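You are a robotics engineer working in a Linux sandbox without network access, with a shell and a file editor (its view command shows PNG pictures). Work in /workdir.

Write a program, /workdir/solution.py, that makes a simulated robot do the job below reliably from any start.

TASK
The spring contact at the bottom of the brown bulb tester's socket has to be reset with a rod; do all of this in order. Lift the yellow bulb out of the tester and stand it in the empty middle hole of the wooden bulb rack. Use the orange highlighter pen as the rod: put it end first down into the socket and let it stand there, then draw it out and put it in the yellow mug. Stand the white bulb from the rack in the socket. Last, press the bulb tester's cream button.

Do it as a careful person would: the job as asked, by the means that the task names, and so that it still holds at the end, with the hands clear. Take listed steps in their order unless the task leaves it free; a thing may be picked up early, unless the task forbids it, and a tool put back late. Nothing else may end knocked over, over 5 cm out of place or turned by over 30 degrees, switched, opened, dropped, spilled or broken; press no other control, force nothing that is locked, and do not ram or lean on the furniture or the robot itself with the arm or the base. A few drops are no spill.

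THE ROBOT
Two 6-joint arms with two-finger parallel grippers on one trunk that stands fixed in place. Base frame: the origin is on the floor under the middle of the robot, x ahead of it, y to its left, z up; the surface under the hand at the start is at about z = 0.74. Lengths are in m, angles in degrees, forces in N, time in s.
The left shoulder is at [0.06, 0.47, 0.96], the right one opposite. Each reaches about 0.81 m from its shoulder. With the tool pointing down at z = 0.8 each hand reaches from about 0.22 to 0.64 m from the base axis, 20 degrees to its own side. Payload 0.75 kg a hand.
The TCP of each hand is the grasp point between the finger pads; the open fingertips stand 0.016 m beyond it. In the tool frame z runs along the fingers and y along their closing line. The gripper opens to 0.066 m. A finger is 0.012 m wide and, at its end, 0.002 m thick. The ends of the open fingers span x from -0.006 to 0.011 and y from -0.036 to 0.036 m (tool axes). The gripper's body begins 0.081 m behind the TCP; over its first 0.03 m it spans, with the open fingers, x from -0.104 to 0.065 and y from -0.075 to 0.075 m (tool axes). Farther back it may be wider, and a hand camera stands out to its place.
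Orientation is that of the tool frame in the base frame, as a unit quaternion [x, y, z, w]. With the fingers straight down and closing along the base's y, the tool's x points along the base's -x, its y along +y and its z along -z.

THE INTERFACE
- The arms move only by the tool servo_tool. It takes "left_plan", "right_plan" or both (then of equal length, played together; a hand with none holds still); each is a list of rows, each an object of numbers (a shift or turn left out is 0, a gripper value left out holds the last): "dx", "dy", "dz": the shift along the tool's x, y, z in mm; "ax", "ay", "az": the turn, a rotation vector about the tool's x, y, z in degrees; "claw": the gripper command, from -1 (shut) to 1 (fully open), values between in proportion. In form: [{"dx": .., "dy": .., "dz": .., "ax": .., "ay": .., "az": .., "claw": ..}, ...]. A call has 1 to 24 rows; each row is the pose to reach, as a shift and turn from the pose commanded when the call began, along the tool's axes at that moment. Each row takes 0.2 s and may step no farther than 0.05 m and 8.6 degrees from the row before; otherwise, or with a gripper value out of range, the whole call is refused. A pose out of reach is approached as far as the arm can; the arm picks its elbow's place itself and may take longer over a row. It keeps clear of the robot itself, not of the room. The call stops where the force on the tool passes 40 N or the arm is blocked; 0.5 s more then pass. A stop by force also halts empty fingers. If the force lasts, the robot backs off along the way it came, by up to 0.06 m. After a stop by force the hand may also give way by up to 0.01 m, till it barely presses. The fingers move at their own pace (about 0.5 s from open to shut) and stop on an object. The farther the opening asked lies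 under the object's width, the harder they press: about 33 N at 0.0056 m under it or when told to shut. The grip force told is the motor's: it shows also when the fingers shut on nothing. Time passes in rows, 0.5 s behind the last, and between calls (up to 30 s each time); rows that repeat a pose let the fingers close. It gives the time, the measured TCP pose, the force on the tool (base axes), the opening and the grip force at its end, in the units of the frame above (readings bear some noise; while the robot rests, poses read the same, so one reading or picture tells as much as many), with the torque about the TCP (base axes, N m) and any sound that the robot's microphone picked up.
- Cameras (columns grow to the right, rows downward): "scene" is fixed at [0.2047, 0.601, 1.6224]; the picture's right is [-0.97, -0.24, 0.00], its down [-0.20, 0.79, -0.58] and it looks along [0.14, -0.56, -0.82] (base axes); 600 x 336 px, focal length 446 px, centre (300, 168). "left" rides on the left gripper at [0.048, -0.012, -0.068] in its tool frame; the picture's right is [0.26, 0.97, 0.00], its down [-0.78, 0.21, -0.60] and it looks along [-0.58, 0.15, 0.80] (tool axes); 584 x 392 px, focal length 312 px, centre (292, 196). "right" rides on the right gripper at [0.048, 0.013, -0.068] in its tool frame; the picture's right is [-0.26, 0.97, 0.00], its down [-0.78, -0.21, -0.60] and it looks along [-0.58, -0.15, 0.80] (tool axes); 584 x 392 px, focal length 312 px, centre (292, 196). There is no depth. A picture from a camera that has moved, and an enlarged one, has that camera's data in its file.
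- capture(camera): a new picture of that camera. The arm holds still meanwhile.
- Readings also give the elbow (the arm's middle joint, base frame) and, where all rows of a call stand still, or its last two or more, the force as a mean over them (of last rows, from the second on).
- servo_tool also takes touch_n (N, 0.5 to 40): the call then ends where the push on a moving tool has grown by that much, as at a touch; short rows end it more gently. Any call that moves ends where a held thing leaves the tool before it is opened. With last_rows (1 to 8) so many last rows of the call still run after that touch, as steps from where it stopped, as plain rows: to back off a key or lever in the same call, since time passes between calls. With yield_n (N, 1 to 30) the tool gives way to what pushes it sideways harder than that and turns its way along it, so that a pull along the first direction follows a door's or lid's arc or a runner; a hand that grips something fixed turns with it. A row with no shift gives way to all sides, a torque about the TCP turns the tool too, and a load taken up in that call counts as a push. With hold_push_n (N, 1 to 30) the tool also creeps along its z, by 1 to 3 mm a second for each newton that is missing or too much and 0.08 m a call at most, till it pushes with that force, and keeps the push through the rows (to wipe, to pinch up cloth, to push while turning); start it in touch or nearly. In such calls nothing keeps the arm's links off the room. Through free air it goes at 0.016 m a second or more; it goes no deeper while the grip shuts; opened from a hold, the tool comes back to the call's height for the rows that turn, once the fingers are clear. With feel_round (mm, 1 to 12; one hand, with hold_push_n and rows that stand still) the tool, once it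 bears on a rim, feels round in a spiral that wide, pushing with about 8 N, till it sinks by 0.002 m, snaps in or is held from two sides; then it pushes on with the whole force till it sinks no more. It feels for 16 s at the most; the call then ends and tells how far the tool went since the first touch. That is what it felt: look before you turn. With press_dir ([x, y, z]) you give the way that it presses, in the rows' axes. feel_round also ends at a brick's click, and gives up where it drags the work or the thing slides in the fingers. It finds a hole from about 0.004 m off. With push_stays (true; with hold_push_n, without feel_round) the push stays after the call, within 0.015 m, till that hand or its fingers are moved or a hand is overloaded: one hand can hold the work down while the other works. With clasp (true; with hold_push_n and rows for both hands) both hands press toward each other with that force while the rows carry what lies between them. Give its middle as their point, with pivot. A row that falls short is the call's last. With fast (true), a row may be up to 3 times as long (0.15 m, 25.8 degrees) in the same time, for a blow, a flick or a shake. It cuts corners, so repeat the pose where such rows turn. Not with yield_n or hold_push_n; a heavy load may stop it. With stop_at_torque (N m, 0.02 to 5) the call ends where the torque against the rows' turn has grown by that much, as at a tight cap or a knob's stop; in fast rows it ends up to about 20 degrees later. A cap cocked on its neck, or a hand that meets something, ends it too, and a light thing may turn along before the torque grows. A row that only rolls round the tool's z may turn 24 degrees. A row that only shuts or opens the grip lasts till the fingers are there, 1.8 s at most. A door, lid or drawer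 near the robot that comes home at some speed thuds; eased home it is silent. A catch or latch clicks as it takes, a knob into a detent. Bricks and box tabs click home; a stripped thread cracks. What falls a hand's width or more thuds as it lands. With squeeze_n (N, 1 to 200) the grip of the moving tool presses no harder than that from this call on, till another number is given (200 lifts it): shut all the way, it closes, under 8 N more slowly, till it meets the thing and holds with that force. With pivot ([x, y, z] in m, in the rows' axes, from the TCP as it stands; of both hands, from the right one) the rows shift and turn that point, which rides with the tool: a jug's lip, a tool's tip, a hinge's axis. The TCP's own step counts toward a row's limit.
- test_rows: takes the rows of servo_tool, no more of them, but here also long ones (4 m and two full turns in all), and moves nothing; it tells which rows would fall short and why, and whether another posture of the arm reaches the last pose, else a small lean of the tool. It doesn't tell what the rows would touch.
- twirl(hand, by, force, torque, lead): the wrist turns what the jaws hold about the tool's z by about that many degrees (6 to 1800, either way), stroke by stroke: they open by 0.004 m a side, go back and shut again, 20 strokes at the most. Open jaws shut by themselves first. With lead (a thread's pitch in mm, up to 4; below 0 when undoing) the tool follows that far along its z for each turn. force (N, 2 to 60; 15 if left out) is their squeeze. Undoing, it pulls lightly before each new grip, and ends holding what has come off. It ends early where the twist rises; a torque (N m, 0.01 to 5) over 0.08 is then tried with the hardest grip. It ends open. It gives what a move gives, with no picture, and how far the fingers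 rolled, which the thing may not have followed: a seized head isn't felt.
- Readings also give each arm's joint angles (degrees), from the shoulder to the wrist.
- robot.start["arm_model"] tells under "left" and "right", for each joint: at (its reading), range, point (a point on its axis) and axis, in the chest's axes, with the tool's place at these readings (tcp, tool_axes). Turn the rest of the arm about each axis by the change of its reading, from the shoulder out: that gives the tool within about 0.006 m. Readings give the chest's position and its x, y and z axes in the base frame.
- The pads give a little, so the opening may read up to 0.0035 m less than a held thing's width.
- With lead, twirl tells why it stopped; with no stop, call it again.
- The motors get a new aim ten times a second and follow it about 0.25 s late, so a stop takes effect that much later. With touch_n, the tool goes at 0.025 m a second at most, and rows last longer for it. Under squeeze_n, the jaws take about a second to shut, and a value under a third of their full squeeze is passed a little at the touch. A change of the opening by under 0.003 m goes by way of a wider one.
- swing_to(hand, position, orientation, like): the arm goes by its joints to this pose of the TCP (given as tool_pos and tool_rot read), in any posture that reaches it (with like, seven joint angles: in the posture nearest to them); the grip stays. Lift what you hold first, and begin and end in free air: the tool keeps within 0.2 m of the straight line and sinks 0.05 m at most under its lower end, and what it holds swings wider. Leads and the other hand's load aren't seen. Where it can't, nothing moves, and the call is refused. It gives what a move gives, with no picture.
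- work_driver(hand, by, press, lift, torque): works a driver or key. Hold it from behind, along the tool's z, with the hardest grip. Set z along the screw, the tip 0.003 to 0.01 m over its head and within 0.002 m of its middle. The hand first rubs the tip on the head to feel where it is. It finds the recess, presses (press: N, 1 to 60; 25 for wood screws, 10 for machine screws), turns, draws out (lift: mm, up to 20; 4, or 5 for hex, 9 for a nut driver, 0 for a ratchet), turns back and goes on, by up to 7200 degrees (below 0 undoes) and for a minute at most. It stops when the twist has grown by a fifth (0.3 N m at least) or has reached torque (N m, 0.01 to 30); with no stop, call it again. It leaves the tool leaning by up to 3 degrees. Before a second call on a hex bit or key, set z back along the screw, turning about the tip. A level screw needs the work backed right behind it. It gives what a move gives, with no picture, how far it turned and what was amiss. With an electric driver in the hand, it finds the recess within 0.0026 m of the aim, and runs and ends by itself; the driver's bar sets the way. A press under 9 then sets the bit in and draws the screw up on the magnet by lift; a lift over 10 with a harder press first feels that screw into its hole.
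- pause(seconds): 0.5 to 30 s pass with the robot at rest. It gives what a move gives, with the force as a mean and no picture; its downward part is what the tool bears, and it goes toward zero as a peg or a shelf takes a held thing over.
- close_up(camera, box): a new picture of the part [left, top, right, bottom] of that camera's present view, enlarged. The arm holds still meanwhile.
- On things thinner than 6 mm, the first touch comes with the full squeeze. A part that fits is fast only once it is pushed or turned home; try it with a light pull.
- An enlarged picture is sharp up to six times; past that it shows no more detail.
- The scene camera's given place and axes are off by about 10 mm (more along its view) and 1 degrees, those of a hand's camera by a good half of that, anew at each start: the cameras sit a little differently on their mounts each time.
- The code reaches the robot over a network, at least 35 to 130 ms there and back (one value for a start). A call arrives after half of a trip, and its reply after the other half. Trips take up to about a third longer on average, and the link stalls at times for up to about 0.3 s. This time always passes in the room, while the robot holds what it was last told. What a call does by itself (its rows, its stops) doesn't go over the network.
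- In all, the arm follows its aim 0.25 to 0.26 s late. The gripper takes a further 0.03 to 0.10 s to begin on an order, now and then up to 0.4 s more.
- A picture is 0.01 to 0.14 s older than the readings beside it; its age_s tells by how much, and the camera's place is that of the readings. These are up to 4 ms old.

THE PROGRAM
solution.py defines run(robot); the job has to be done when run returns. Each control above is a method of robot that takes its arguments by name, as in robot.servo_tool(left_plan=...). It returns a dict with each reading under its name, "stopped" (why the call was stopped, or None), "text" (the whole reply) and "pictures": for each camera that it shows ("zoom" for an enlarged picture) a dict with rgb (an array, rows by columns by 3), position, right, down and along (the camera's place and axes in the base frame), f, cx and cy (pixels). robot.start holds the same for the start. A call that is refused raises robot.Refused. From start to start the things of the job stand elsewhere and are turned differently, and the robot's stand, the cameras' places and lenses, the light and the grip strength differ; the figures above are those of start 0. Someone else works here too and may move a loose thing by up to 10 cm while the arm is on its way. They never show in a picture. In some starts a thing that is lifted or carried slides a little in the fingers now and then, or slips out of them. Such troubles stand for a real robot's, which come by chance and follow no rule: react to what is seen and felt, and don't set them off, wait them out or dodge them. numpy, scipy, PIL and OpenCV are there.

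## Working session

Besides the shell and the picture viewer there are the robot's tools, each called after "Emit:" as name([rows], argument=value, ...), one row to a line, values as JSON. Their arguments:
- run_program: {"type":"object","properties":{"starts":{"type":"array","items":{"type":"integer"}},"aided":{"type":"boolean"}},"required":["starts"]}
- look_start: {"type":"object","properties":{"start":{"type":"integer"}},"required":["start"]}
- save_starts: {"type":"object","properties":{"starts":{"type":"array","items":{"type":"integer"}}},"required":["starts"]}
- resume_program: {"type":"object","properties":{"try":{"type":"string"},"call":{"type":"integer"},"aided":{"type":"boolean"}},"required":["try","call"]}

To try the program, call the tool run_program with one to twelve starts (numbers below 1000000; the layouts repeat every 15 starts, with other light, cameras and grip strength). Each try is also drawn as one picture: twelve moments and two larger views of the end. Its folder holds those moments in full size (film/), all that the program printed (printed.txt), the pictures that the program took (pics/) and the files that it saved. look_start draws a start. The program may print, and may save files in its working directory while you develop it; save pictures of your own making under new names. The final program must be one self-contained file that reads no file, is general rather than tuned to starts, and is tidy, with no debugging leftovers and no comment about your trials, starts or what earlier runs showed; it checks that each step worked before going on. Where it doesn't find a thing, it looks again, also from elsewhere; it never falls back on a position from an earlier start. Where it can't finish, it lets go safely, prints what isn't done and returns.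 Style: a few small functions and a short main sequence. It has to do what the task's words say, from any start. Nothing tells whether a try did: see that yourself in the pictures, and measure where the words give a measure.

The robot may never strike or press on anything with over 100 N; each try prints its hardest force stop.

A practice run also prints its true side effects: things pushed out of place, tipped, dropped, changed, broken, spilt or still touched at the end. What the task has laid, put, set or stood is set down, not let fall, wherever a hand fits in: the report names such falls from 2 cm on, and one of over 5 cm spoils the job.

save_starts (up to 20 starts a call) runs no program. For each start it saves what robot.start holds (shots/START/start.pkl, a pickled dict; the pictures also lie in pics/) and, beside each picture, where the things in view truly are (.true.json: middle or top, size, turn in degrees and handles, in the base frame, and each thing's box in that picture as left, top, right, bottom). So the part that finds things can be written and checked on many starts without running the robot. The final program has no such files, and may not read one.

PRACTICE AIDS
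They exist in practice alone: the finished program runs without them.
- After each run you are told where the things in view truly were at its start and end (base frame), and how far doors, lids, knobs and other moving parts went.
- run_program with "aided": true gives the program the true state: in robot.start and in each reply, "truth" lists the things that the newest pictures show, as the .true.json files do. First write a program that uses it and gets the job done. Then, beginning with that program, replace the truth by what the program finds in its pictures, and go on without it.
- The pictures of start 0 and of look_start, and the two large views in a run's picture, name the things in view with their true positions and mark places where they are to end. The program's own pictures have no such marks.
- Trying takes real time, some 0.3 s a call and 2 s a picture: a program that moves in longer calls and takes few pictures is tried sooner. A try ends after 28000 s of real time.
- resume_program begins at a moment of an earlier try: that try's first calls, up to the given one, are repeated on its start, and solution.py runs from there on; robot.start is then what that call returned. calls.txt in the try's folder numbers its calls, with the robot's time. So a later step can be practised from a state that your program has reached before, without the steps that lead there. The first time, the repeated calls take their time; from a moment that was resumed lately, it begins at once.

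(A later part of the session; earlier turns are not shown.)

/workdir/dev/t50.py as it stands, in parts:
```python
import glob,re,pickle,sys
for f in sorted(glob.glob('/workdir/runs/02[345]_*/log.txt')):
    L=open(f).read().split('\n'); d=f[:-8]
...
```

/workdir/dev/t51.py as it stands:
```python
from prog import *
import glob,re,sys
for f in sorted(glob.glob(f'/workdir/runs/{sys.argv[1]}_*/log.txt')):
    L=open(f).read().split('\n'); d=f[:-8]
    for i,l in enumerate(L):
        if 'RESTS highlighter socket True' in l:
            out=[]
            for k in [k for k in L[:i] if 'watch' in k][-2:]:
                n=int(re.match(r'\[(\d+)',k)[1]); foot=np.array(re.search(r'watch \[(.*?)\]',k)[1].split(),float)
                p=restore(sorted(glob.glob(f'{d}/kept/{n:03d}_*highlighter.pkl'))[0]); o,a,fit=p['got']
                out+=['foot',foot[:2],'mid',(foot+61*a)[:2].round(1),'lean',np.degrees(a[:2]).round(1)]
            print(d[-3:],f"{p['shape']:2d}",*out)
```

Emit:
run_program(starts=[130,143,144,145,146,147,148,149,150,151,152,153])

```text
start 130: the program ran to its end; ended at 687 s after 374 calls; force stops 0; side effects: none; picture: runs/035_start130/film.png
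truly, at the start (base frame, m): yellow light bulb middle [0.68, 0.15, 0.849], turned -90.0 degrees; bulb rack middle cup top [0.5, -0.05, 0.75], turned -90.0 degrees; highlighter middle [0.37, -0.09, 0.748], turned 167.0 degrees; bulb tester socket top [0.68, 0.15, 0.795], turned -90.0 degrees; mug middle [0.282, 0.224, 0.787], turned -169.0 degrees; white light bulb middle [0.5, 0.025, 0.804], turned -90.0 degrees; bulb tester test button middle [0.62, 0.11, 0.793], slid to -0.0 (shut 0.0, open 0.003); blue light bulb middle [0.5, -0.125, 0.804], turned -90.0 degrees; bulb rack middle [0.5, -0.05, 0.753], turned -90.0 degrees; D battery middle [0.485, 0.225, 0.759], turned -90.0 degrees; teal nine volt battery middle [0.485, 0.145, 0.752], turned -90.0 degrees; tape rewinder lid middle [0.654, -0.09, 0.811], turned to -0.0 degrees (shut 0.0, open 100.0); AA battery middle [0.52, 0.145, 0.751], turned -90.0 degrees; rechargeable AA battery middle [0.475, 0.295, 0.751], turned -90.0 degrees; battery tray middle [0.51, 0.215, 0.75], turned -90.0 degrees; C battery middle [0.535, 0.225, 0.756], turned -90.0 degrees
truly, at the end (base frame, m): yellow light bulb middle [0.5, -0.051, 0.804], turned -115.0 degrees; bulb rack middle cup top [0.5, -0.051, 0.75], turned -90.0 degrees; highlighter middle [0.299, 0.228, 0.808], turned -141.0 degrees; bulb tester socket top [0.68, 0.15, 0.795], turned -90.0 degrees; mug middle [0.282, 0.224, 0.787], turned -169.0 degrees; white light bulb middle [0.68, 0.149, 0.849], turned -36.0 degrees; bulb tester test button middle [0.62, 0.11, 0.793], slid to -0.0 (shut 0.0, open 0.003); blue light bulb middle [0.501, -0.126, 0.804], turned -90.0 degrees; bulb rack middle [0.5, -0.051, 0.753], turned -90.0 degrees; teal nine volt battery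 middle [0.485, 0.145, 0.752], turned -90.0 degrees; video tape middle [0.505, -0.395, 0.777], turned -93.0 degrees; AA battery middle [0.52, 0.145, 0.751], turned -90.0 degrees; video tape middle [0.505, -0.395, 0.752], turned -88.0 degrees; D battery middle [0.485, 0.225, 0.759], turned -90.0 degrees; AA battery middle [0.542, 0.145, 0.751], turned -90.0 degrees; bulk tape eraser erase button middle [0.572, -0.435, 0.778], slid to -0.0 (shut 0.0, open 0.003)
truly, parts that move: bulb tester test button slides from 0 (shut) to 3 (open) mm: -0 at the start, -0 to 3 on the way, -0 at the end; tape rewinder lid turns from 0 (shut) to 100 (open) degrees: -0 at the start, -0 to -0 on the way, -0 at the end; battery tester test button slides from 0 (shut) to 3 (open) mm: -0 at the start, -0 to -0 on the way, -0 at the end; battery tester plus contact slides from 0 (shut) to 1 (open) mm: -0 at the start, -0 to -0 on the way, -0 at the end; battery tester sliding contact slides from 0 (shut) to 20 (open) mm: 0 at the start, 0 to 0 on the way, 0 at the end; battery charger start button slides from 0 (shut) to 3 (open) mm: -0 at the start, -0 to -0 on the way, -0 at the end; battery charger lid turns from 0 (shut) to 100 (open) degrees: -0 at the start, -0 to -0 on the way, -0 at the end; computer tower disc tray slides from 0 (shut) to 140 (open) mm: 0 at the start, 0 to 0 on the way, 0 at the end

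start 143: the program ran to its end; ended at 644 s after 344 calls; force stops 0; side effects: none; picture: runs/035_start143/film.png
truly, at the start (base frame, m): yellow light bulb middle [0.68, 0.15, 0.849], turned -90.0 degrees; bulb rack middle cup top [0.5, -0.05, 0.75], turned -90.0 degrees; highlighter middle [0.227, 0.054, 0.748], turned -72.0 degrees; bulb tester socket top [0.68, 0.15, 0.795], turned -90.0 degrees; mug middle [0.336, 0.215, 0.787], turned 40.0 degrees; white light bulb middle [0.5, 0.025, 0.804], turned -90.0 degrees; bulb tester test button middle [0.62, 0.11, 0.793], slid to -0.0 (shut 0.0, open 0.003); blue light bulb middle [0.5, -0.125, 0.804], turned -90.0 degrees; bulb rack middle [0.5, -0.05, 0.753], turned -90.0 degrees; D battery middle [0.485, 0.225, 0.759], turned -90.0 degrees; teal nine volt battery middle [0.485, 0.145, 0.752], turned -90.0 degrees; rechargeable AA battery middle [0.475, 0.295, 0.751], turned -90.0 degrees; rechargeable AA battery middle [0.498, 0.295, 0.751], turned -90.0 degrees; battery tray middle [0.51, 0.215, 0.75], turned -90.0 degrees; battery tester test button middle [0.487, 0.372, 0.771], slid to -0.0 (shut 0.0, open 0.003); AA battery middle [0.52, 0.145, 0.751], turned -90.0 degrees
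truly, at the end (base frame, m): yellow light bulb middle [0.5, -0.053, 0.804], turned -110.0 degrees; bulb rack middle cup top [0.5, -0.053, 0.75], turned -90.0 degrees; highlighter middle [0.322, 0.202, 0.808], turned 45.0 degrees; bulb tester socket top [0.68, 0.15, 0.795], turned -90.0 degrees; mug middle [0.336, 0.215, 0.787], turned 40.0 degrees; white light bulb middle [0.68, 0.149, 0.849], turned -48.0 degrees; bulb tester test button middle [0.62, 0.11, 0.793], slid to -0.0 (shut 0.0, open 0.003); blue light bulb middle [0.501, -0.128, 0.804], turned -90.0 degrees; bulb rack middle [0.5, -0.053, 0.753], turned -90.0 degrees; teal nine volt battery middle [0.485, 0.145, 0.752], turned -90.0 degrees; smoke alarm battery door middle [0.301, -0.55, 0.777], turned to -0.0 degrees (shut 0.0, open 100.0); video tape middle [0.505, -0.395, 0.777], turned -93.0 degrees; AA battery middle [0.52, 0.145, 0.751], turned -90.0 degrees; smoke alarm middle [0.3, -0.55, 0.756], turned -90.0 degrees; video tape middle [0.505, -0.395, 0.752], turned -88.0 degrees; D battery middle [0.485, 0.225, 0.759], turned -90.0 degrees
truly, parts that move: bulb tester test button slides from 0 (shut) to 3 (open) mm: -0 at the start, -0 to 3 on the way, -0 at the end; battery tester test button slides from 0 (shut) to 3 (open) mm: -0 at the start, -0 to -0 on the way, -0 at the end; battery tester plus contact slides from 0 (shut) to 1 (open) mm: -0 at the start, -0 to -0 on the way, -0 at the end; battery tester sliding contact slides from 0 (shut) to 20 (open) mm: 0 at the start, 0 to 0 on the way, 0 at the end; tape rewinder lid turns from 0 (shut) to 100 (open) degrees: -0 at the start, -0 to -0 on the way, -0 at the end; battery charger start button slides from 0 (shut) to 3 (open) mm: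 -0 at the start, -0 to -0 on the way, -0 at the end; smoke alarm battery door turns from 0 (shut) to 100 (open) degrees: -0 at the start, -0 to -0 on the way, -0 at the end; battery charger lid turns from 0 (shut) to 100 (open) degrees: -0 at the start, -0 to -0 on the way, -0 at the end

start 144: the program ran to its end; ended at 693 s after 380 calls; force stops 0; side effects: none; picture: runs/035_start144/film.png
truly, at the start (base frame, m): yellow light bulb middle [0.68, 0.15, 0.849], turned -90.0 degrees; bulb rack middle cup top [0.5, -0.05, 0.75], turned -90.0 degrees; highlighter middle [0.284, 0.067, 0.748], turned -180.0 degrees; bulb tester socket top [0.68, 0.15, 0.795], turned -90.0 degrees; mug middle [0.331, 0.19, 0.787], turned 92.0 degrees; white light bulb middle [0.5, 0.025, 0.804], turned -90.0 degrees; bulb tester test button middle [0.62, 0.11, 0.793], slid to -0.0 (shut 0.0, open 0.003); blue light bulb middle [0.5, -0.125, 0.804], turned -90.0 degrees; D battery middle [0.485, 0.225, 0.759], turned -90.0 degrees; teal nine volt battery middle [0.485, 0.145, 0.752], turned -90.0 degrees; rechargeable AA battery middle [0.475, 0.295, 0.751], turned -90.0 degrees; battery tray middle [0.51, 0.215, 0.75], turned -90.0 degrees; C battery middle [0.535, 0.225, 0.756], turned -90.0 degrees; rechargeable AA battery middle [0.498, 0.295, 0.751], turned -90.0 degrees; AA battery middle [0.52, 0.145, 0.751], turned -90.0 degrees; rechargeable AA battery middle [0.521, 0.295, 0.751], turned -90.0 degrees
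truly, at the end (base frame, m): yellow light bulb middle [0.5, -0.05, 0.804], turned -111.0 degrees; bulb rack middle cup top [0.5, -0.05, 0.75], turned -89.0 degrees; highlighter middle [0.332, 0.172, 0.808], turned -84.0 degrees; bulb tester socket top [0.68, 0.15, 0.795], turned -90.0 degrees; mug middle [0.331, 0.19, 0.787], turned 92.0 degrees; white light bulb middle [0.68, 0.149, 0.849], turned -35.0 degrees; bulb tester test button middle [0.62, 0.11, 0.793], slid to -0.0 (shut 0.0, open 0.003); blue light bulb middle [0.501, -0.125, 0.804], turned -89.0 degrees; bulb rack middle [0.5, -0.05, 0.753], turned -89.0 degrees; teal nine volt battery middle [0.485, 0.145, 0.752], turned -90.0 degrees; video tape middle [0.505, -0.395, 0.777], turned -93.0 degrees; AA battery middle [0.52, 0.145, 0.751], turned -90.0 degrees; D battery middle [0.485, 0.225, 0.759], turned -90.0 degrees; video tape middle [0.505, -0.395, 0.752], turned -88.0 degrees; AA battery middle [0.542, 0.145, 0.751], turned -90.0 degrees; battery tray middle [0.51, 0.215, 0.75], turned -90.0 degrees
truly, parts that move: bulb tester test button slides from 0 (shut) to 3 (open) mm: -0 at the start, -0 to 3 on the way, -0 at the end; battery tester test button slides from 0 (shut) to 3 (open) mm: -0 at the start, -0 to -0 on the way, -0 at the end; battery tester plus contact slides from 0 (shut) to 1 (open) mm: -0 at the start, -0 to -0 on the way, -0 at the end; battery tester sliding contact slides from 0 (shut) to 20 (open) mm: 0 at the start, 0 to 0 on the way, 0 at the end; tape rewinder lid turns from 0 (shut) to 100 (open) degrees: -0 at the start, -0 to -0 on the way, -0 at the end; computer tower disc tray slides from 0 (shut) to 140 (open) mm: 0 at the start, 0 to 0 on the way, 0 at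 the end; battery charger start button slides from 0 (shut) to 3 (open) mm: -0 at the start, -0 to -0 on the way, -0 at the end; battery charger lid turns from 0 (shut) to 100 (open) degrees: -0 at the start, -0 to -0 on the way, -0 at the end

start 145: the program ran to its end; ended at 680 s after 362 calls; force stops 0; side effects: none; picture: runs/035_start145/film.png
truly, at the start (base frame, m): yellow light bulb middle [0.68, 0.15, 0.849], turned -90.0 degrees; bulb rack middle cup top [0.5, -0.05, 0.75], turned -90.0 degrees; highlighter middle [0.37, -0.09, 0.748], turned 167.0 degrees; bulb tester socket top [0.68, 0.15, 0.795], turned -90.0 degrees; mug middle [0.282, 0.224, 0.787], turned -169.0 degrees; white light bulb middle [0.5, 0.025, 0.804], turned -90.0 degrees; bulb tester test button middle [0.62, 0.11, 0.793], slid to -0.0 (shut 0.0, open 0.003); blue light bulb middle [0.5, -0.125, 0.804], turned -90.0 degrees; bulb rack middle [0.5, -0.05, 0.753], turned -90.0 degrees; teal nine volt battery middle [0.485, 0.145, 0.752], turned -90.0 degrees; tape rewinder lid middle [0.654, -0.09, 0.811], turned to -0.0 degrees (shut 0.0, open 100.0); AA battery middle [0.52, 0.145, 0.751], turned -90.0 degrees; AA battery middle [0.542, 0.145, 0.751], turned -90.0 degrees; tape rewinder middle [0.655, -0.09, 0.774], turned -90.0 degrees; D battery middle [0.485, 0.225, 0.759], turned -90.0 degrees; rechargeable AA battery middle [0.475, 0.295, 0.751], turned -90.0 degrees
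truly, at the end (base frame, m): yellow light bulb middle [0.499, -0.05, 0.804], turned -116.0 degrees; bulb rack middle cup top [0.499, -0.05, 0.75], turned -90.0 degrees; highlighter middle [0.3, 0.228, 0.808], turned -139.0 degrees; bulb tester socket top [0.68, 0.15, 0.795], turned -90.0 degrees; mug middle [0.282, 0.224, 0.787], turned -169.0 degrees; white light bulb middle [0.681, 0.149, 0.849], turned -36.0 degrees; bulb tester test button middle [0.62, 0.11, 0.793], slid to -0.0 (shut 0.0, open 0.003); blue light bulb middle [0.499, -0.125, 0.804], turned -90.0 degrees; bulb rack middle [0.499, -0.05, 0.753], turned -90.0 degrees; teal nine volt battery middle [0.485, 0.145, 0.752], turned -90.0 degrees; smoke alarm battery door middle [0.301, -0.55, 0.777], turned to -0.0 degrees (shut 0.0, open 100.0); video tape middle [0.505, -0.395, 0.777], turned -93.0 degrees; AA battery middle [0.52, 0.145, 0.751], turned -90.0 degrees; smoke alarm middle [0.3, -0.55, 0.756], turned -90.0 degrees; video tape middle [0.505, -0.395, 0.752], turned -88.0 degrees; D battery middle [0.485, 0.225, 0.759], turned -90.0 degrees
truly, parts that move: bulb tester test button slides from 0 (shut) to 3 (open) mm: -0 at the start, -0 to 3 on the way, -0 at the end; tape rewinder lid turns from 0 (shut) to 100 (open) degrees: -0 at the start, -0 to -0 on the way, -0 at the end; battery tester test button slides from 0 (shut) to 3 (open) mm: -0 at the start, -0 to -0 on the way, -0 at the end; battery tester plus contact slides from 0 (shut) to 1 (open) mm: -0 at the start, -0 to -0 on the way, -0 at the end; battery tester sliding contact slides from 0 (shut) to 20 (open) mm: 0 at the start, 0 to 0 on the way, 0 at the end; computer tower disc tray slides from 0 (shut) to 140 (open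) mm: 0 at the start, 0 to 0 on the way, 0 at the end; battery charger start button slides from 0 (shut) to 3 (open) mm: -0 at the start, -0 to -0 on the way, -0 at the end; smoke alarm battery door turns from 0 (shut) to 100 (open) degrees: -0 at the start, -0 to -0 on the way, -0 at the end

start 146: the program ran to its end; ended at 646 s after 336 calls; force stops 0; side effects: none; picture: runs/035_start146/film.png
truly, at the start (base frame, m): yellow light bulb middle [0.68, 0.15, 0.849], turned -90.0 degrees; bulb rack middle cup top [0.5, -0.05, 0.75], turned -90.0 degrees; highlighter middle [0.265, 0.001, 0.748], turned -148.0 degrees; bulb tester socket top [0.68, 0.15, 0.795], turned -90.0 degrees; mug middle [0.246, 0.29, 0.787], turned -34.0 degrees; white light bulb middle [0.5, 0.025, 0.804], turned -90.0 degrees; bulb tester test button middle [0.62, 0.11, 0.793], slid to -0.0 (shut 0.0, open 0.003); blue light bulb middle [0.5, -0.125, 0.804], turned -90.0 degrees; bulb rack middle [0.5, -0.05, 0.753], turned -90.0 degrees; tape rewinder lid middle [0.654, -0.09, 0.811], turned to -0.0 degrees (shut 0.0, open 100.0); teal nine volt battery middle [0.485, 0.145, 0.752], turned -90.0 degrees; tape rewinder middle [0.655, -0.09, 0.774], turned -90.0 degrees; D battery middle [0.485, 0.225, 0.759], turned -90.0 degrees; battery tester test button middle [0.487, 0.372, 0.771], slid to -0.0 (shut 0.0, open 0.003); AA battery middle [0.52, 0.145, 0.751], turned -90.0 degrees; rechargeable AA battery middle [0.475, 0.295, 0.751], turned -90.0 degrees
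truly, at the end (base frame, m): yellow light bulb middle [0.499, -0.05, 0.804], turned -116.0 degrees; bulb rack middle cup top [0.499, -0.05, 0.75], turned -90.0 degrees; highlighter middle [0.218, 0.289, 0.807], turned 41.0 degrees; bulb tester socket top [0.68, 0.15, 0.795], turned -90.0 degrees; mug middle [0.246, 0.29, 0.787], turned -34.0 degrees; white light bulb middle [0.681, 0.149, 0.849], turned -25.0 degrees; bulb tester test button middle [0.62, 0.11, 0.793], slid to -0.0 (shut 0.0, open 0.003); blue light bulb middle [0.5, -0.125, 0.804], turned -90.0 degrees; bulb rack middle [0.499, -0.05, 0.753], turned -90.0 degrees; teal nine volt battery middle [0.485, 0.145, 0.752], turned -90.0 degrees; smoke alarm battery door middle [0.301, -0.55, 0.777], turned to -0.0 degrees (shut 0.0, open 100.0); video tape middle [0.505, -0.395, 0.777], turned -93.0 degrees; AA battery middle [0.52, 0.145, 0.751], turned -90.0 degrees; smoke alarm middle [0.3, -0.55, 0.756], turned -90.0 degrees; video tape middle [0.505, -0.395, 0.752], turned -88.0 degrees; D battery middle [0.485, 0.225, 0.759], turned -90.0 degrees
truly, parts that move: bulb tester test button slides from 0 (shut) to 3 (open) mm: -0 at the start, -0 to 3 on the way, -0 at the end; tape rewinder lid turns from 0 (shut) to 100 (open) degrees: -0 at the start, -0 to -0 on the way, -0 at the end; battery tester test button slides from 0 (shut) to 3 (open) mm: -0 at the start, -0 to -0 on the way, -0 at the end; battery tester plus contact slides from 0 (shut) to 1 (open) mm: -0 at the start, -0 to -0 on the way, -0 at the end; battery tester sliding contact slides from 0 (shut) to 20 (open) mm: 0 at the start, 0 to 0 on the way, 0 at the end; battery charger start button slides from 0 (shut) to 3 (open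) mm: -0 at the start, -0 to -0 on the way, -0 at the end; smoke alarm battery door turns from 0 (shut) to 100 (open) degrees: -0 at the start, -0 to -0 on the way, -0 at the end; battery charger lid turns from 0 (shut) to 100 (open) degrees: -0 at the start, -0 to -0 on the way, -0 at the end

start 147: the program ran to its end; ended at 662 s after 346 calls; force stops 0; side effects: none; picture: runs/035_start147/film.png
truly, at the start (base frame, m): yellow light bulb middle [0.68, 0.15, 0.849], turned -90.0 degrees; bulb rack middle cup top [0.5, -0.05, 0.75], turned -90.0 degrees; highlighter middle [0.255, 0.049, 0.748], turned 153.0 degrees; bulb tester socket top [0.68, 0.15, 0.795], turned -90.0 degrees; mug middle [0.368, 0.242, 0.787], turned 69.0 degrees; white light bulb middle [0.5, 0.025, 0.804], turned -90.0 degrees; bulb tester test button middle [0.62, 0.11, 0.793], slid to -0.0 (shut 0.0, open 0.003); blue light bulb middle [0.5, -0.125, 0.804], turned -90.0 degrees; bulb rack middle [0.5, -0.05, 0.753], turned -90.0 degrees; D battery middle [0.485, 0.225, 0.759], turned -90.0 degrees; rechargeable AA battery middle [0.475, 0.295, 0.751], turned -90.0 degrees; battery tester test button middle [0.487, 0.372, 0.771], slid to -0.0 (shut 0.0, open 0.003); tape rewinder lid middle [0.654, -0.09, 0.811], turned to -0.0 degrees (shut 0.0, open 100.0); rechargeable AA battery middle [0.498, 0.295, 0.751], turned -90.0 degrees; teal nine volt battery middle [0.485, 0.145, 0.752], turned -90.0 degrees; rechargeable AA battery middle [0.521, 0.295, 0.751], turned -90.0 degrees
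truly, at the end (base frame, m): yellow light bulb middle [0.501, -0.05, 0.804], turned -111.0 degrees; bulb rack middle cup top [0.501, -0.05, 0.75], turned -90.0 degrees; highlighter middle [0.361, 0.225, 0.808], turned -158.0 degrees; bulb tester socket top [0.68, 0.15, 0.795], turned -90.0 degrees; mug middle [0.368, 0.242, 0.787], turned 69.0 degrees; white light bulb middle [0.681, 0.15, 0.849], turned -35.0 degrees; bulb tester test button middle [0.62, 0.11, 0.793], slid to -0.0 (shut 0.0, open 0.003); blue light bulb middle [0.501, -0.125, 0.804], turned -90.0 degrees; bulb rack middle [0.501, -0.05, 0.753], turned -90.0 degrees; teal nine volt battery middle [0.485, 0.145, 0.752], turned -90.0 degrees; video tape middle [0.505, -0.395, 0.777], turned -93.0 degrees; AA battery middle [0.52, 0.145, 0.751], turned -90.0 degrees; D battery middle [0.485, 0.225, 0.759], turned -90.0 degrees; video tape middle [0.505, -0.395, 0.752], turned -88.0 degrees; AA battery middle [0.542, 0.145, 0.751], turned -90.0 degrees; battery tray middle [0.51, 0.215, 0.75], turned -90.0 degrees
truly, parts that move: bulb tester test button slides from 0 (shut) to 3 (open) mm: -0 at the start, -0 to 3 on the way, -0 at the end; battery tester test button slides from 0 (shut) to 3 (open) mm: -0 at the start, -0 to -0 on the way, -0 at the end; tape rewinder lid turns from 0 (shut) to 100 (open) degrees: -0 at the start, -0 to -0 on the way, -0 at the end; battery tester plus contact slides from 0 (shut) to 1 (open) mm: -0 at the start, -0 to -0 on the way, -0 at the end; battery tester sliding contact slides from 0 (shut) to 20 (open) mm: 0 at the start, 0 to 0 on the way, 0 at the end; battery charger start button slides from 0 (shut) to 3 (open) mm: -0 at the start, -0 to -0 on the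 way, -0 at the end; battery charger lid turns from 0 (shut) to 100 (open) degrees: -0 at the start, -0 to -0 on the way, -0 at the end; computer tower disc tray slides from 0 (shut) to 140 (open) mm: 0 at the start, 0 to 0 on the way, 0 at the end

start 148: the program ran to its end; ended at 736 s after 395 calls; force stops 0; side effects: none; picture: runs/035_start148/film.png
truly, at the start (base frame, m): yellow light bulb middle [0.68, 0.15, 0.849], turned -90.0 degrees; bulb rack middle cup top [0.5, -0.05, 0.75], turned -90.0 degrees; highlighter middle [0.387, 0.032, 0.748], turned 106.0 degrees; bulb tester socket top [0.68, 0.15, 0.795], turned -90.0 degrees; mug middle [0.257, 0.198, 0.787], turned 149.0 degrees; white light bulb middle [0.5, 0.025, 0.804], turned -90.0 degrees; bulb tester test button middle [0.62, 0.11, 0.793], slid to -0.0 (shut 0.0, open 0.003); blue light bulb middle [0.5, -0.125, 0.804], turned -90.0 degrees; bulb rack middle [0.5, -0.05, 0.753], turned -90.0 degrees; D battery middle [0.485, 0.225, 0.759], turned -90.0 degrees; teal nine volt battery middle [0.485, 0.145, 0.752], turned -90.0 degrees; AA battery middle [0.52, 0.145, 0.751], turned -90.0 degrees; rechargeable AA battery middle [0.475, 0.295, 0.751], turned -90.0 degrees; battery tray middle [0.51, 0.215, 0.75], turned -90.0 degrees; C battery middle [0.535, 0.225, 0.756], turned -90.0 degrees; tape rewinder lid middle [0.654, -0.09, 0.811], turned to -0.0 degrees (shut 0.0, open 100.0)
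truly, at the end (base frame, m): yellow light bulb middle [0.498, -0.051, 0.804], turned -110.0 degrees; bulb rack middle cup top [0.498, -0.051, 0.75], turned -89.0 degrees; highlighter middle [0.272, 0.189, 0.808], turned 111.0 degrees; bulb tester socket top [0.68, 0.15, 0.795], turned -90.0 degrees; mug middle [0.257, 0.198, 0.787], turned 149.0 degrees; white light bulb middle [0.681, 0.15, 0.849], turned -53.0 degrees; bulb tester test button middle [0.62, 0.11, 0.793], slid to -0.0 (shut 0.0, open 0.003); blue light bulb middle [0.499, -0.126, 0.804], turned -89.0 degrees; bulb rack middle [0.498, -0.051, 0.753], turned -89.0 degrees; teal nine volt battery middle [0.485, 0.145, 0.752], turned -90.0 degrees; video tape middle [0.505, -0.395, 0.777], turned -93.0 degrees; AA battery middle [0.52, 0.145, 0.751], turned -90.0 degrees; video tape middle [0.505, -0.395, 0.752], turned -88.0 degrees; D battery middle [0.485, 0.225, 0.759], turned -90.0 degrees; AA battery middle [0.542, 0.145, 0.751], turned -90.0 degrees; battery tray middle [0.51, 0.215, 0.75], turned -90.0 degrees
truly, parts that move: bulb tester test button slides from 0 (shut) to 3 (open) mm: -0 at the start, -0 to 3 on the way, -0 at the end; tape rewinder lid turns from 0 (shut) to 100 (open) degrees: -0 at the start, -0 to -0 on the way, -0 at the end; battery tester test button slides from 0 (shut) to 3 (open) mm: -0 at the start, -0 to -0 on the way, -0 at the end; battery tester plus contact slides from 0 (shut) to 1 (open) mm: -0 at the start, -0 to -0 on the way, -0 at the end; battery tester sliding contact slides from 0 (shut) to 20 (open) mm: 0 at the start, 0 to 0 on the way, 0 at the end; battery charger start button slides from 0 (shut) to 3 (open) mm: -0 at the start, -0 to -0 on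 the way, -0 at the end; battery charger lid turns from 0 (shut) to 100 (open) degrees: -0 at the start, -0 to -0 on the way, -0 at the end; computer tower disc tray slides from 0 (shut) to 140 (open) mm: 0 at the start, 0 to 0 on the way, 0 at the end

start 149: the program ran to its end; ended at 827 s after 439 calls; force stops 0; side effects: none; picture: runs/035_start149/film.png
truly, at the start (base frame, m): yellow light bulb middle [0.68, 0.15, 0.849], turned -90.0 degrees; bulb rack middle cup top [0.5, -0.05, 0.75], turned -90.0 degrees; highlighter middle [0.314, -0.023, 0.748], turned 135.0 degrees; bulb tester socket top [0.68, 0.15, 0.795], turned -90.0 degrees; mug middle [0.271, 0.176, 0.787], turned -86.0 degrees; white light bulb middle [0.5, 0.025, 0.804], turned -90.0 degrees; bulb tester test button middle [0.62, 0.11, 0.793], slid to -0.0 (shut 0.0, open 0.003); blue light bulb middle [0.5, -0.125, 0.804], turned -90.0 degrees; D battery middle [0.485, 0.225, 0.759], turned -90.0 degrees; teal nine volt battery middle [0.485, 0.145, 0.752], turned -90.0 degrees; rechargeable AA battery middle [0.475, 0.295, 0.751], turned -90.0 degrees; battery tray middle [0.51, 0.215, 0.75], turned -90.0 degrees; rechargeable AA battery middle [0.498, 0.295, 0.751], turned -90.0 degrees; C battery middle [0.535, 0.225, 0.756], turned -90.0 degrees; AA battery middle [0.52, 0.145, 0.751], turned -90.0 degrees; battery tester test button middle [0.487, 0.372, 0.771], slid to -0.0 (shut 0.0, open 0.003)
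truly, at the end (base frame, m): yellow light bulb middle [0.502, -0.049, 0.804], turned -111.0 degrees; bulb rack middle cup top [0.502, -0.049, 0.75], turned -90.0 degrees; highlighter middle [0.27, 0.194, 0.808], turned 163.0 degrees; bulb tester socket top [0.68, 0.15, 0.795], turned -90.0 degrees; mug middle [0.271, 0.176, 0.787], turned -86.0 degrees; white light bulb middle [0.681, 0.15, 0.849], turned -52.0 degrees; bulb tester test button middle [0.62, 0.11, 0.793], slid to -0.0 (shut 0.0, open 0.003); blue light bulb middle [0.502, -0.124, 0.804], turned -90.0 degrees; bulb rack middle [0.502, -0.049, 0.753], turned -90.0 degrees; teal nine volt battery middle [0.485, 0.145, 0.752], turned -90.0 degrees; video tape middle [0.505, -0.395, 0.777], turned -93.0 degrees; smoke alarm battery door middle [0.301, -0.55, 0.777], turned to -0.0 degrees (shut 0.0, open 100.0); AA battery middle [0.52, 0.145, 0.751], turned -90.0 degrees; D battery middle [0.485, 0.225, 0.759], turned -90.0 degrees; video tape middle [0.505, -0.395, 0.752], turned -88.0 degrees; AA battery middle [0.542, 0.145, 0.751], turned -90.0 degrees
truly, parts that move: bulb tester test button slides from 0 (shut) to 3 (open) mm: -0 at the start, -0 to 3 on the way, -0 at the end; battery tester test button slides from 0 (shut) to 3 (open) mm: -0 at the start, -0 to -0 on the way, -0 at the end; battery tester plus contact slides from 0 (shut) to 1 (open) mm: -0 at the start, -0 to -0 on the way, -0 at the end; battery tester sliding contact slides from 0 (shut) to 20 (open) mm: 0 at the start, 0 to 0 on the way, 0 at the end; tape rewinder lid turns from 0 (shut) to 100 (open) degrees: -0 at the start, -0 to -0 on the way, -0 at the end; battery charger start button slides from 0 (shut) to 3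 (open) mm: -0 at the start, -0 to -0 on the way, -0 at the end; smoke alarm battery door turns from 0 (shut) to 100 (open) degrees: -0 at the start, -0 to -0 on the way, -0 at the end; battery charger lid turns from 0 (shut) to 100 (open) degrees: -0 at the start, -0 to -0 on the way, -0 at the end

start 150: the program ran to its end; ended at 751 s after 402 calls; force stops 0; side effects: none; picture: runs/035_start150/film.png
truly, at the start (base frame, m): yellow light bulb middle [0.68, 0.15, 0.849], turned -90.0 degrees; bulb rack middle cup top [0.5, -0.05, 0.75], turned -90.0 degrees; highlighter middle [0.31, -0.07, 0.748], turned -174.0 degrees; bulb tester socket top [0.68, 0.15, 0.795], turned -90.0 degrees; mug middle [0.262, 0.264, 0.787], turned 36.0 degrees; white light bulb middle [0.5, 0.025, 0.804], turned -90.0 degrees; bulb tester test button middle [0.62, 0.11, 0.793], slid to -0.0 (shut 0.0, open 0.003); blue light bulb middle [0.5, -0.125, 0.804], turned -90.0 degrees; bulb rack middle [0.5, -0.05, 0.753], turned -90.0 degrees; D battery middle [0.485, 0.225, 0.759], turned -90.0 degrees; rechargeable AA battery middle [0.475, 0.295, 0.751], turned -90.0 degrees; battery tester test button middle [0.487, 0.372, 0.771], slid to -0.0 (shut 0.0, open 0.003); teal nine volt battery middle [0.485, 0.145, 0.752], turned -90.0 degrees; rechargeable AA battery middle [0.498, 0.295, 0.751], turned -90.0 degrees; battery tray middle [0.51, 0.215, 0.75], turned -90.0 degrees; C battery middle [0.535, 0.225, 0.756], turned -90.0 degrees
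truly, at the end (base frame, m): yellow light bulb middle [0.5, -0.051, 0.804], turned -106.0 degrees; bulb rack middle cup top [0.5, -0.051, 0.75], turned -90.0 degrees; highlighter middle [0.247, 0.255, 0.808], turned -114.0 degrees; bulb tester socket top [0.68, 0.15, 0.795], turned -90.0 degrees; mug middle [0.262, 0.264, 0.787], turned 36.0 degrees; white light bulb middle [0.68, 0.149, 0.849], turned -31.0 degrees; bulb tester test button middle [0.62, 0.11, 0.793], slid to -0.0 (shut 0.0, open 0.003); blue light bulb middle [0.501, -0.126, 0.804], turned -90.0 degrees; bulb rack middle [0.5, -0.051, 0.753], turned -90.0 degrees; teal nine volt battery middle [0.485, 0.145, 0.752], turned -90.0 degrees; video tape middle [0.505, -0.395, 0.777], turned -93.0 degrees; smoke alarm battery door middle [0.301, -0.55, 0.777], turned to -0.0 degrees (shut 0.0, open 100.0); AA battery middle [0.52, 0.145, 0.751], turned -90.0 degrees; smoke alarm middle [0.3, -0.55, 0.756], turned -90.0 degrees; video tape middle [0.505, -0.395, 0.752], turned -88.0 degrees; D battery middle [0.485, 0.225, 0.759], turned -90.0 degrees
truly, parts that move: bulb tester test button slides from 0 (shut) to 3 (open) mm: -0 at the start, -0 to 3 on the way, -0 at the end; battery tester test button slides from 0 (shut) to 3 (open) mm: -0 at the start, -0 to -0 on the way, -0 at the end; battery tester plus contact slides from 0 (shut) to 1 (open) mm: -0 at the start, -0 to -0 on the way, -0 at the end; battery tester sliding contact slides from 0 (shut) to 20 (open) mm: 0 at the start, 0 to 0 on the way, 0 at the end; tape rewinder lid turns from 0 (shut) to 100 (open) degrees: -0 at the start, -0 to -0 on the way, -0 at the end; battery charger start button slides from 0 (shut) to 3 (open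) mm: -0 at the start, -0 to -0 on the way, -0 at the end; smoke alarm battery door turns from 0 (shut) to 100 (open) degrees: -0 at the start, -0 to -0 on the way, -0 at the end; battery charger lid turns from 0 (shut) to 100 (open) degrees: -0 at the start, -0 to -0 on the way, -0 at the end

start 151: the program ran to its end; ended at 742 s after 377 calls; force stops 0; side effects: none; picture: runs/035_start151/film.png
truly, at the start (base frame, m): yellow light bulb middle [0.68, 0.15, 0.849], turned -90.0 degrees; bulb rack middle cup top [0.5, -0.05, 0.75], turned -90.0 degrees; highlighter middle [0.299, -0.061, 0.748], turned 165.0 degrees; bulb tester socket top [0.68, 0.15, 0.795], turned -90.0 degrees; mug middle [0.285, 0.157, 0.787], turned 98.0 degrees; white light bulb middle [0.5, 0.025, 0.804], turned -90.0 degrees; bulb tester test button middle [0.62, 0.11, 0.793], slid to -0.0 (shut 0.0, open 0.003); blue light bulb middle [0.5, -0.125, 0.804], turned -90.0 degrees; bulb rack middle [0.5, -0.05, 0.753], turned -90.0 degrees; D battery middle [0.485, 0.225, 0.759], turned -90.0 degrees; teal nine volt battery middle [0.485, 0.145, 0.752], turned -90.0 degrees; rechargeable AA battery middle [0.475, 0.295, 0.751], turned -90.0 degrees; battery tray middle [0.51, 0.215, 0.75], turned -90.0 degrees; AA battery middle [0.52, 0.145, 0.751], turned -90.0 degrees; rechargeable AA battery middle [0.498, 0.295, 0.751], turned -90.0 degrees; C battery middle [0.535, 0.225, 0.756], turned -90.0 degrees
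truly, at the end (base frame, m): yellow light bulb middle [0.5, -0.05, 0.804], turned -110.0 degrees; bulb rack middle cup top [0.5, -0.05, 0.75], turned -90.0 degrees; highlighter middle [0.286, 0.139, 0.808], turned 18.0 degrees; bulb tester socket top [0.68, 0.15, 0.795], turned -90.0 degrees; mug middle [0.285, 0.157, 0.787], turned 98.0 degrees; white light bulb middle [0.68, 0.149, 0.849], turned -23.0 degrees; bulb tester test button middle [0.62, 0.11, 0.793], slid to -0.0 (shut 0.0, open 0.003); blue light bulb middle [0.5, -0.125, 0.804], turned -90.0 degrees; bulb rack middle [0.5, -0.05, 0.753], turned -90.0 degrees; smoke alarm battery door middle [0.301, -0.55, 0.777], turned to -0.0 degrees (shut 0.0, open 100.0); teal nine volt battery middle [0.485, 0.145, 0.752], turned -90.0 degrees; video tape middle [0.505, -0.395, 0.777], turned -93.0 degrees; smoke alarm middle [0.3, -0.55, 0.756], turned -90.0 degrees; AA battery middle [0.52, 0.145, 0.751], turned -90.0 degrees; video tape middle [0.505, -0.395, 0.752], turned -88.0 degrees; D battery middle [0.485, 0.225, 0.759], turned -90.0 degrees
truly, parts that move: bulb tester test button slides from 0 (shut) to 3 (open) mm: -0 at the start, -0 to 3 on the way, -0 at the end; battery tester test button slides from 0 (shut) to 3 (open) mm: -0 at the start, -0 to -0 on the way, -0 at the end; battery tester plus contact slides from 0 (shut) to 1 (open) mm: -0 at the start, -0 to -0 on the way, -0 at the end; battery tester sliding contact slides from 0 (shut) to 20 (open) mm: 0 at the start, 0 to 0 on the way, 0 at the end; computer tower disc tray slides from 0 (shut) to 140 (open) mm: 0 at the start, 0 to 0 on the way, 0 at the end; tape rewinder lid turns from 0 (shut) to 100 (open) degrees: -0 at the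 start, -0 to -0 on the way, -0 at the end; battery charger start button slides from 0 (shut) to 3 (open) mm: -0 at the start, -0 to -0 on the way, -0 at the end; smoke alarm battery door turns from 0 (shut) to 100 (open) degrees: -0 at the start, -0 to -0 on the way, -0 at the end

start 152: the program ran to its end; ended at 648 s after 340 calls; force stops 0; side effects: none; picture: runs/035_start152/film.png
truly, at the start (base frame, m): yellow light bulb middle [0.68, 0.15, 0.849], turned -90.0 degrees; bulb rack middle cup top [0.5, -0.05, 0.75], turned -90.0 degrees; highlighter middle [0.332, 0.061, 0.748], turned 155.0 degrees; bulb tester socket top [0.68, 0.15, 0.795], turned -90.0 degrees; mug middle [0.298, 0.221, 0.787], turned -56.0 degrees; white light bulb middle [0.5, 0.025, 0.804], turned -90.0 degrees; bulb tester test button middle [0.62, 0.11, 0.793], slid to -0.0 (shut 0.0, open 0.003); blue light bulb middle [0.5, -0.125, 0.804], turned -90.0 degrees; D battery middle [0.485, 0.225, 0.759], turned -90.0 degrees; teal nine volt battery middle [0.485, 0.145, 0.752], turned -90.0 degrees; rechargeable AA battery middle [0.475, 0.295, 0.751], turned -90.0 degrees; battery tray middle [0.51, 0.215, 0.75], turned -90.0 degrees; rechargeable AA battery middle [0.498, 0.295, 0.751], turned -90.0 degrees; C battery middle [0.535, 0.225, 0.756], turned -90.0 degrees; AA battery middle [0.52, 0.145, 0.751], turned -90.0 degrees; bulb rack middle [0.5, -0.05, 0.753], turned -90.0 degrees
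truly, at the end (base frame, m): yellow light bulb middle [0.502, -0.05, 0.804], turned -112.0 degrees; bulb rack middle cup top [0.502, -0.05, 0.75], turned -90.0 degrees; highlighter middle [0.289, 0.236, 0.808], turned -127.0 degrees; bulb tester socket top [0.68, 0.15, 0.795], turned -90.0 degrees; mug middle [0.298, 0.221, 0.787], turned -56.0 degrees; white light bulb middle [0.681, 0.149, 0.849], turned -52.0 degrees; bulb tester test button middle [0.62, 0.11, 0.793], slid to -0.0 (shut 0.0, open 0.003); blue light bulb middle [0.502, -0.125, 0.804], turned -90.0 degrees; bulb rack middle [0.502, -0.05, 0.753], turned -90.0 degrees; teal nine volt battery middle [0.485, 0.145, 0.752], turned -90.0 degrees; smoke alarm battery door middle [0.301, -0.55, 0.777], turned to -0.0 degrees (shut 0.0, open 100.0); video tape middle [0.505, -0.395, 0.777], turned -93.0 degrees; AA battery middle [0.52, 0.145, 0.751], turned -90.0 degrees; smoke alarm middle [0.3, -0.55, 0.756], turned -90.0 degrees; video tape middle [0.505, -0.395, 0.752], turned -88.0 degrees; D battery middle [0.485, 0.225, 0.759], turned -90.0 degrees
truly, parts that move: bulb tester test button slides from 0 (shut) to 3 (open) mm: -0 at the start, -0 to 3 on the way, -0 at the end; battery tester test button slides from 0 (shut) to 3 (open) mm: -0 at the start, -0 to -0 on the way, -0 at the end; battery tester plus contact slides from 0 (shut) to 1 (open) mm: -0 at the start, -0 to -0 on the way, -0 at the end; battery tester sliding contact slides from 0 (shut) to 20 (open) mm: 0 at the start, 0 to 0 on the way, 0 at the end; tape rewinder lid turns from 0 (shut) to 100 (open) degrees: -0 at the start, -0 to -0 on the way, -0 at the end; computer tower disc tray slides from 0 (shut) to 140 (open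) mm: 0 at the start, 0 to 0 on the way, 0 at the end; battery charger start button slides from 0 (shut) to 3 (open) mm: -0 at the start, -0 to -0 on the way, -0 at the end; smoke alarm battery door turns from 0 (shut) to 100 (open) degrees: -0 at the start, -0 to -0 on the way, -0 at the end

start 153: the program ran to its end; ended at 886 s after 456 calls; force stops 0; side effects: none; picture: runs/035_start153/film.png
truly, at the start (base frame, m): yellow light bulb middle [0.68, 0.15, 0.849], turned -90.0 degrees; bulb rack middle cup top [0.5, -0.05, 0.75], turned -90.0 degrees; highlighter middle [0.323, -0.084, 0.748], turned -179.0 degrees; bulb tester socket top [0.68, 0.15, 0.795], turned -90.0 degrees; mug middle [0.23, 0.282, 0.787], turned 108.0 degrees; white light bulb middle [0.5, 0.025, 0.804], turned -90.0 degrees; bulb tester test button middle [0.62, 0.11, 0.793], slid to -0.0 (shut 0.0, open 0.003); blue light bulb middle [0.5, -0.125, 0.804], turned -90.0 degrees; bulb rack middle [0.5, -0.05, 0.753], turned -90.0 degrees; teal nine volt battery middle [0.485, 0.145, 0.752], turned -90.0 degrees; tape rewinder lid middle [0.654, -0.09, 0.811], turned to -0.0 degrees (shut 0.0, open 100.0); AA battery middle [0.52, 0.145, 0.751], turned -90.0 degrees; AA battery middle [0.542, 0.145, 0.751], turned -90.0 degrees; D battery middle [0.485, 0.225, 0.759], turned -90.0 degrees; tape rewinder middle [0.655, -0.09, 0.774], turned -90.0 degrees; rechargeable AA battery middle [0.475, 0.295, 0.751], turned -90.0 degrees
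truly, at the end (base frame, m): yellow light bulb middle [0.507, -0.052, 0.804], turned -114.0 degrees; bulb rack middle cup top [0.507, -0.052, 0.75], turned -89.0 degrees; highlighter middle [0.236, 0.264, 0.808], turned -138.0 degrees; bulb tester socket top [0.68, 0.15, 0.795], turned -90.0 degrees; mug middle [0.23, 0.282, 0.787], turned 108.0 degrees; white light bulb middle [0.679, 0.149, 0.849], turned -55.0 degrees; bulb tester test button middle [0.62, 0.11, 0.793], slid to -0.0 (shut 0.0, open 0.003); blue light bulb middle [0.509, -0.127, 0.804], turned -90.0 degrees; teal nine volt battery middle [0.485, 0.145, 0.752], turned -90.0 degrees; bulb rack middle [0.507, -0.052, 0.753], turned -89.0 degrees; smoke alarm battery door middle [0.301, -0.55, 0.777], turned to -0.0 degrees (shut 0.0, open 100.0); video tape middle [0.505, -0.395, 0.777], turned -93.0 degrees; AA battery middle [0.52, 0.145, 0.751], turned -90.0 degrees; smoke alarm middle [0.3, -0.55, 0.756], turned -90.0 degrees; video tape middle [0.505, -0.395, 0.752], turned -88.0 degrees; D battery middle [0.485, 0.225, 0.759], turned -90.0 degrees
truly, parts that move: bulb tester test button slides from 0 (shut) to 3 (open) mm: -0 at the start, -0 to 3 on the way, -0 at the end; tape rewinder lid turns from 0 (shut) to 100 (open) degrees: -0 at the start, -0 to -0 on the way, -0 at the end; battery tester test button slides from 0 (shut) to 3 (open) mm: -0 at the start, -0 to -0 on the way, -0 at the end; battery tester plus contact slides from 0 (shut) to 1 (open) mm: -0 at the start, -0 to -0 on the way, -0 at the end; battery tester sliding contact slides from 0 (shut) to 20 (open) mm: 0 at the start, 0 to 0 on the way, 0 at the end; battery charger start button slides from 0 (shut) to 3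 (open) mm: -0 at the start, -0 to -0 on the way, -0 at the end; smoke alarm battery door turns from 0 (shut) to 100 (open) degrees: -0 at the start, -0 to -0 on the way, -0 at the end; battery charger lid turns from 0 (shut) to 100 (open) degrees: -0 at the start, -0 to -0 on the way, -0 at the end
```

```bash
cd /workdir; python3 dev/ev.py 035; sed -i 's/02\[345\]_\*/{sys.argv[1]}_*/; s#glob.glob(./workdir/runs/{sys#glob.glob(f'"'"'/workdir/runs/{sys#; s/import glob,re/import glob,re,sys/' dev/t51.py; cd dev; python3 t51.py 035 | sed -E 's/ +/ /g'
```

```text
130 cal0.75/0.4 |75y11.6 t w18 w36 w4 w-16 w-17 ok |157h4.7 t w26 w5 w-23 w-23 w-23 ok |228h4.0 t w15 w29 w4 ok |285w3.5 t w13 w26 low328w0.32 w2 w-23 w-23 ok p2.5
143 cal0.87/0.5 |73y10.4 t w5 w32 w6 w-3 w-14 w-17 ok |159h4.9 t w26 w4 w-23 w-23 ok |215h3.8 t w11 w29 w3 ok |263w3.4 t w13 w26 w4 w-23 w-23 ok p2.5
144 cal0.74/0.7 |77y10.8 t w4 w29 w9 low127y0.31 w-13 w-17 ok |152h13.3 t RELAY166lef |187h4.8 t w27 w4 w-23 w-23 ok |248h3.9 t w8 w28 w6 ok |297w3.6 t low316w0.32 w13 w22 w3 w-23 w-24 ok p2.5
145 cal0.75/0.3 |77y11.9 t w8 w29 w5 w-15 w-16 ok |152h4.9 t w25 w4 w-22 w-23 ok |213h4.1 t w13 w30 w3 ok |272w3.5 t w11 w23 w6 w-23 w-23 ok p2.5
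146 cal0.83/0.5 |75y9.3 t w3 w29 w5 w-14 w-17 ok |145h3.7 t w30 w3 w-22 w-22 ok |198h3.7 t w6 w30 w5 ok |251w3.2 t w10 w32 w4 w-24 w-23 ok p2.5
147 cal0.81/0.2 |71y10.9 t w10 w27 w8 w-15 w-17 ok |143h4.2 t w22 w5 w-22 w-22 w-22 ok |207h3.9 t w14 w33 w5 ok |261w3.7 t w12 w25 w3 w-23 w-23 ok p2.5
148 cal0.86/0.4 |75y10.5 t w11 w32 w9 w-16 w-17 ok |145h8.3 t RELAY159lef |180h4.1 low189h0.13 |203h8.5 t w26 w4 w-22 w-22 ok |258h3.8 t w12 w29 w5 ok |311w3.4 t w11 w29 w6 w-22 w-23 ok p2.5
149 cal0.75/0.4 |75y10.2 t w13 w28 w6 w-16 w-17 ok |151h9.2 t RELAY165rig |191h4.0 t LOST207 low221h0.11 low221h0.11 w-23 NOTIN |230h4.3 t w25 w4 w-22 w-22 w-22 ok |298h3.8 t w12 w27 w5 ok |351w3.3 t w13 w24 w4 w-24 w-23 ok p2.5
150 cal0.85/0.4 |73y10.4 t w15 w27 w6 w-16 w-17 ok |153h8.7 t RELAY167rig |193h3.4 low202h0.16 |213h8.5 t w26 w4 w-22 w-22 ok |267h3.9 t w13 w28 w5 ok |320w3.4 t w12 w23 w6 w-24 w-24 ok p2.5
151 cal0.88/0.5 |77y11.0 t w8 w31 w6 w-16 w-17 ok |150h10.4 t RELAY164rig |186h4.7 t w26 w3 w-22 w-23 ok |241h3.9 t w11 w29 w5 ok |294w3.5 t w10 w26 w3 w-24 w-23 ok p2.5
152 cal0.84/0.4 |75y10.2 t w11 w34 w4 w-14 w-17 ok |148h4.8 t w26 w4 w-23 w-23 ok |204h3.8 t w12 w34 w4 ok |255w3.3 t w14 w28 w8 w-23 w-24 ok p2.5
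153 cal0.91/0.2 |73y10.3 t w7 w32 w8 w-3 w-3 w-16 w-17 ok |168h6.6 t w26 w4 w-23 w-23 ok |225h3.9 t w12 w28 w5 ok |273w3.3 t low291r0.3 low295r0.31 low295w0.29 w-8 low309w0.32 w-11 NOTIN |309w3.4 t low330r0.27 w8 w-9 NOTIN |344w3.4 t low360r0.29 w11 w-10 NOTIN |373w3.4 t w21 w29 w5 w-23 w-24 ok p2.5
130 -1 foot [ 0.6 -0.5] mid [ 0.4 -0.3] lean [-0.2 0.2] foot [-0.2 -0.8] mid [-0. -0.9] lean [ 0.2 -0.1]
143 -1 foot [-0.4 -0.7] mid [-0.5 -0.2] lean [-0.1 0.5] foot [-1.1 -0.9] mid [-0.7 -1.2] lean [ 0.4 -0.3]
144 -1 foot [ 1.1 -0.7] mid [ 0.7 -0.4] lean [-0.3 0.3] foot [-0. -0.6] mid [-0. -0.6] lean [-0. 0.]
145 -1 foot [ 0.4 -0.5] mid [ 0.4 -0.3] lean [-0. 0.2] foot [-0.3 -0.1] mid [-0.4 -0.4] lean [-0.1 -0.3]
146 1 foot [0.5 0.2] mid [0.1 0.2] lean [-0.4 -0. ] foot [1. 0.3] mid [ 0.2 -0.4] lean [-0.8 -0.7]
147 1 foot [-0. -0.3] mid [0.1 0.5] lean [0.1 0.7] foot [0.7 0.2] mid [-0.6 -0.5] lean [-1.3 -0.7]
148 -1 foot [ 0.9 -0.5] mid [ 0.6 -0.2] lean [-0.3 0.3] foot [ 0.2 -0.9] mid [ 0.2 -1. ] lean [ 0. -0.1]
149 1 foot [ 0.8 -0.8] mid [ 0.5 -0.5] lean [-0.3 0.3] foot [ 1. -0.8] mid [ 0.2 -1.3] lean [-0.8 -0.5]
150 1 foot [ 1. -0.7] mid [ 0.8 -0.6] lean [-0.1 0.1] foot [ 1.1 -0.6] mid [ 0.2 -1.2] lean [-0.8 -0.5]
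151 -1 foot [1. 0.1] mid [1. 0.3] lean [-0. 0.2] foot [0.5 0.1] mid [ 0.5 -0.2] lean [-0. -0.2]
152 -1 foot [ 0.6 -0.4] mid [ 0.4 -0. ] lean [-0.2 0.3] foot [ 0.2 -0.6] mid [ 0.3 -0.6] lean [0.1 0. ]
153 -1 foot [0.2 0. ] mid [0.5 0.4] lean [0.3 0.3] foot [-0.4 0.1] mid [ 0.1 -0.2] lean [ 0.5 -0.3]
```

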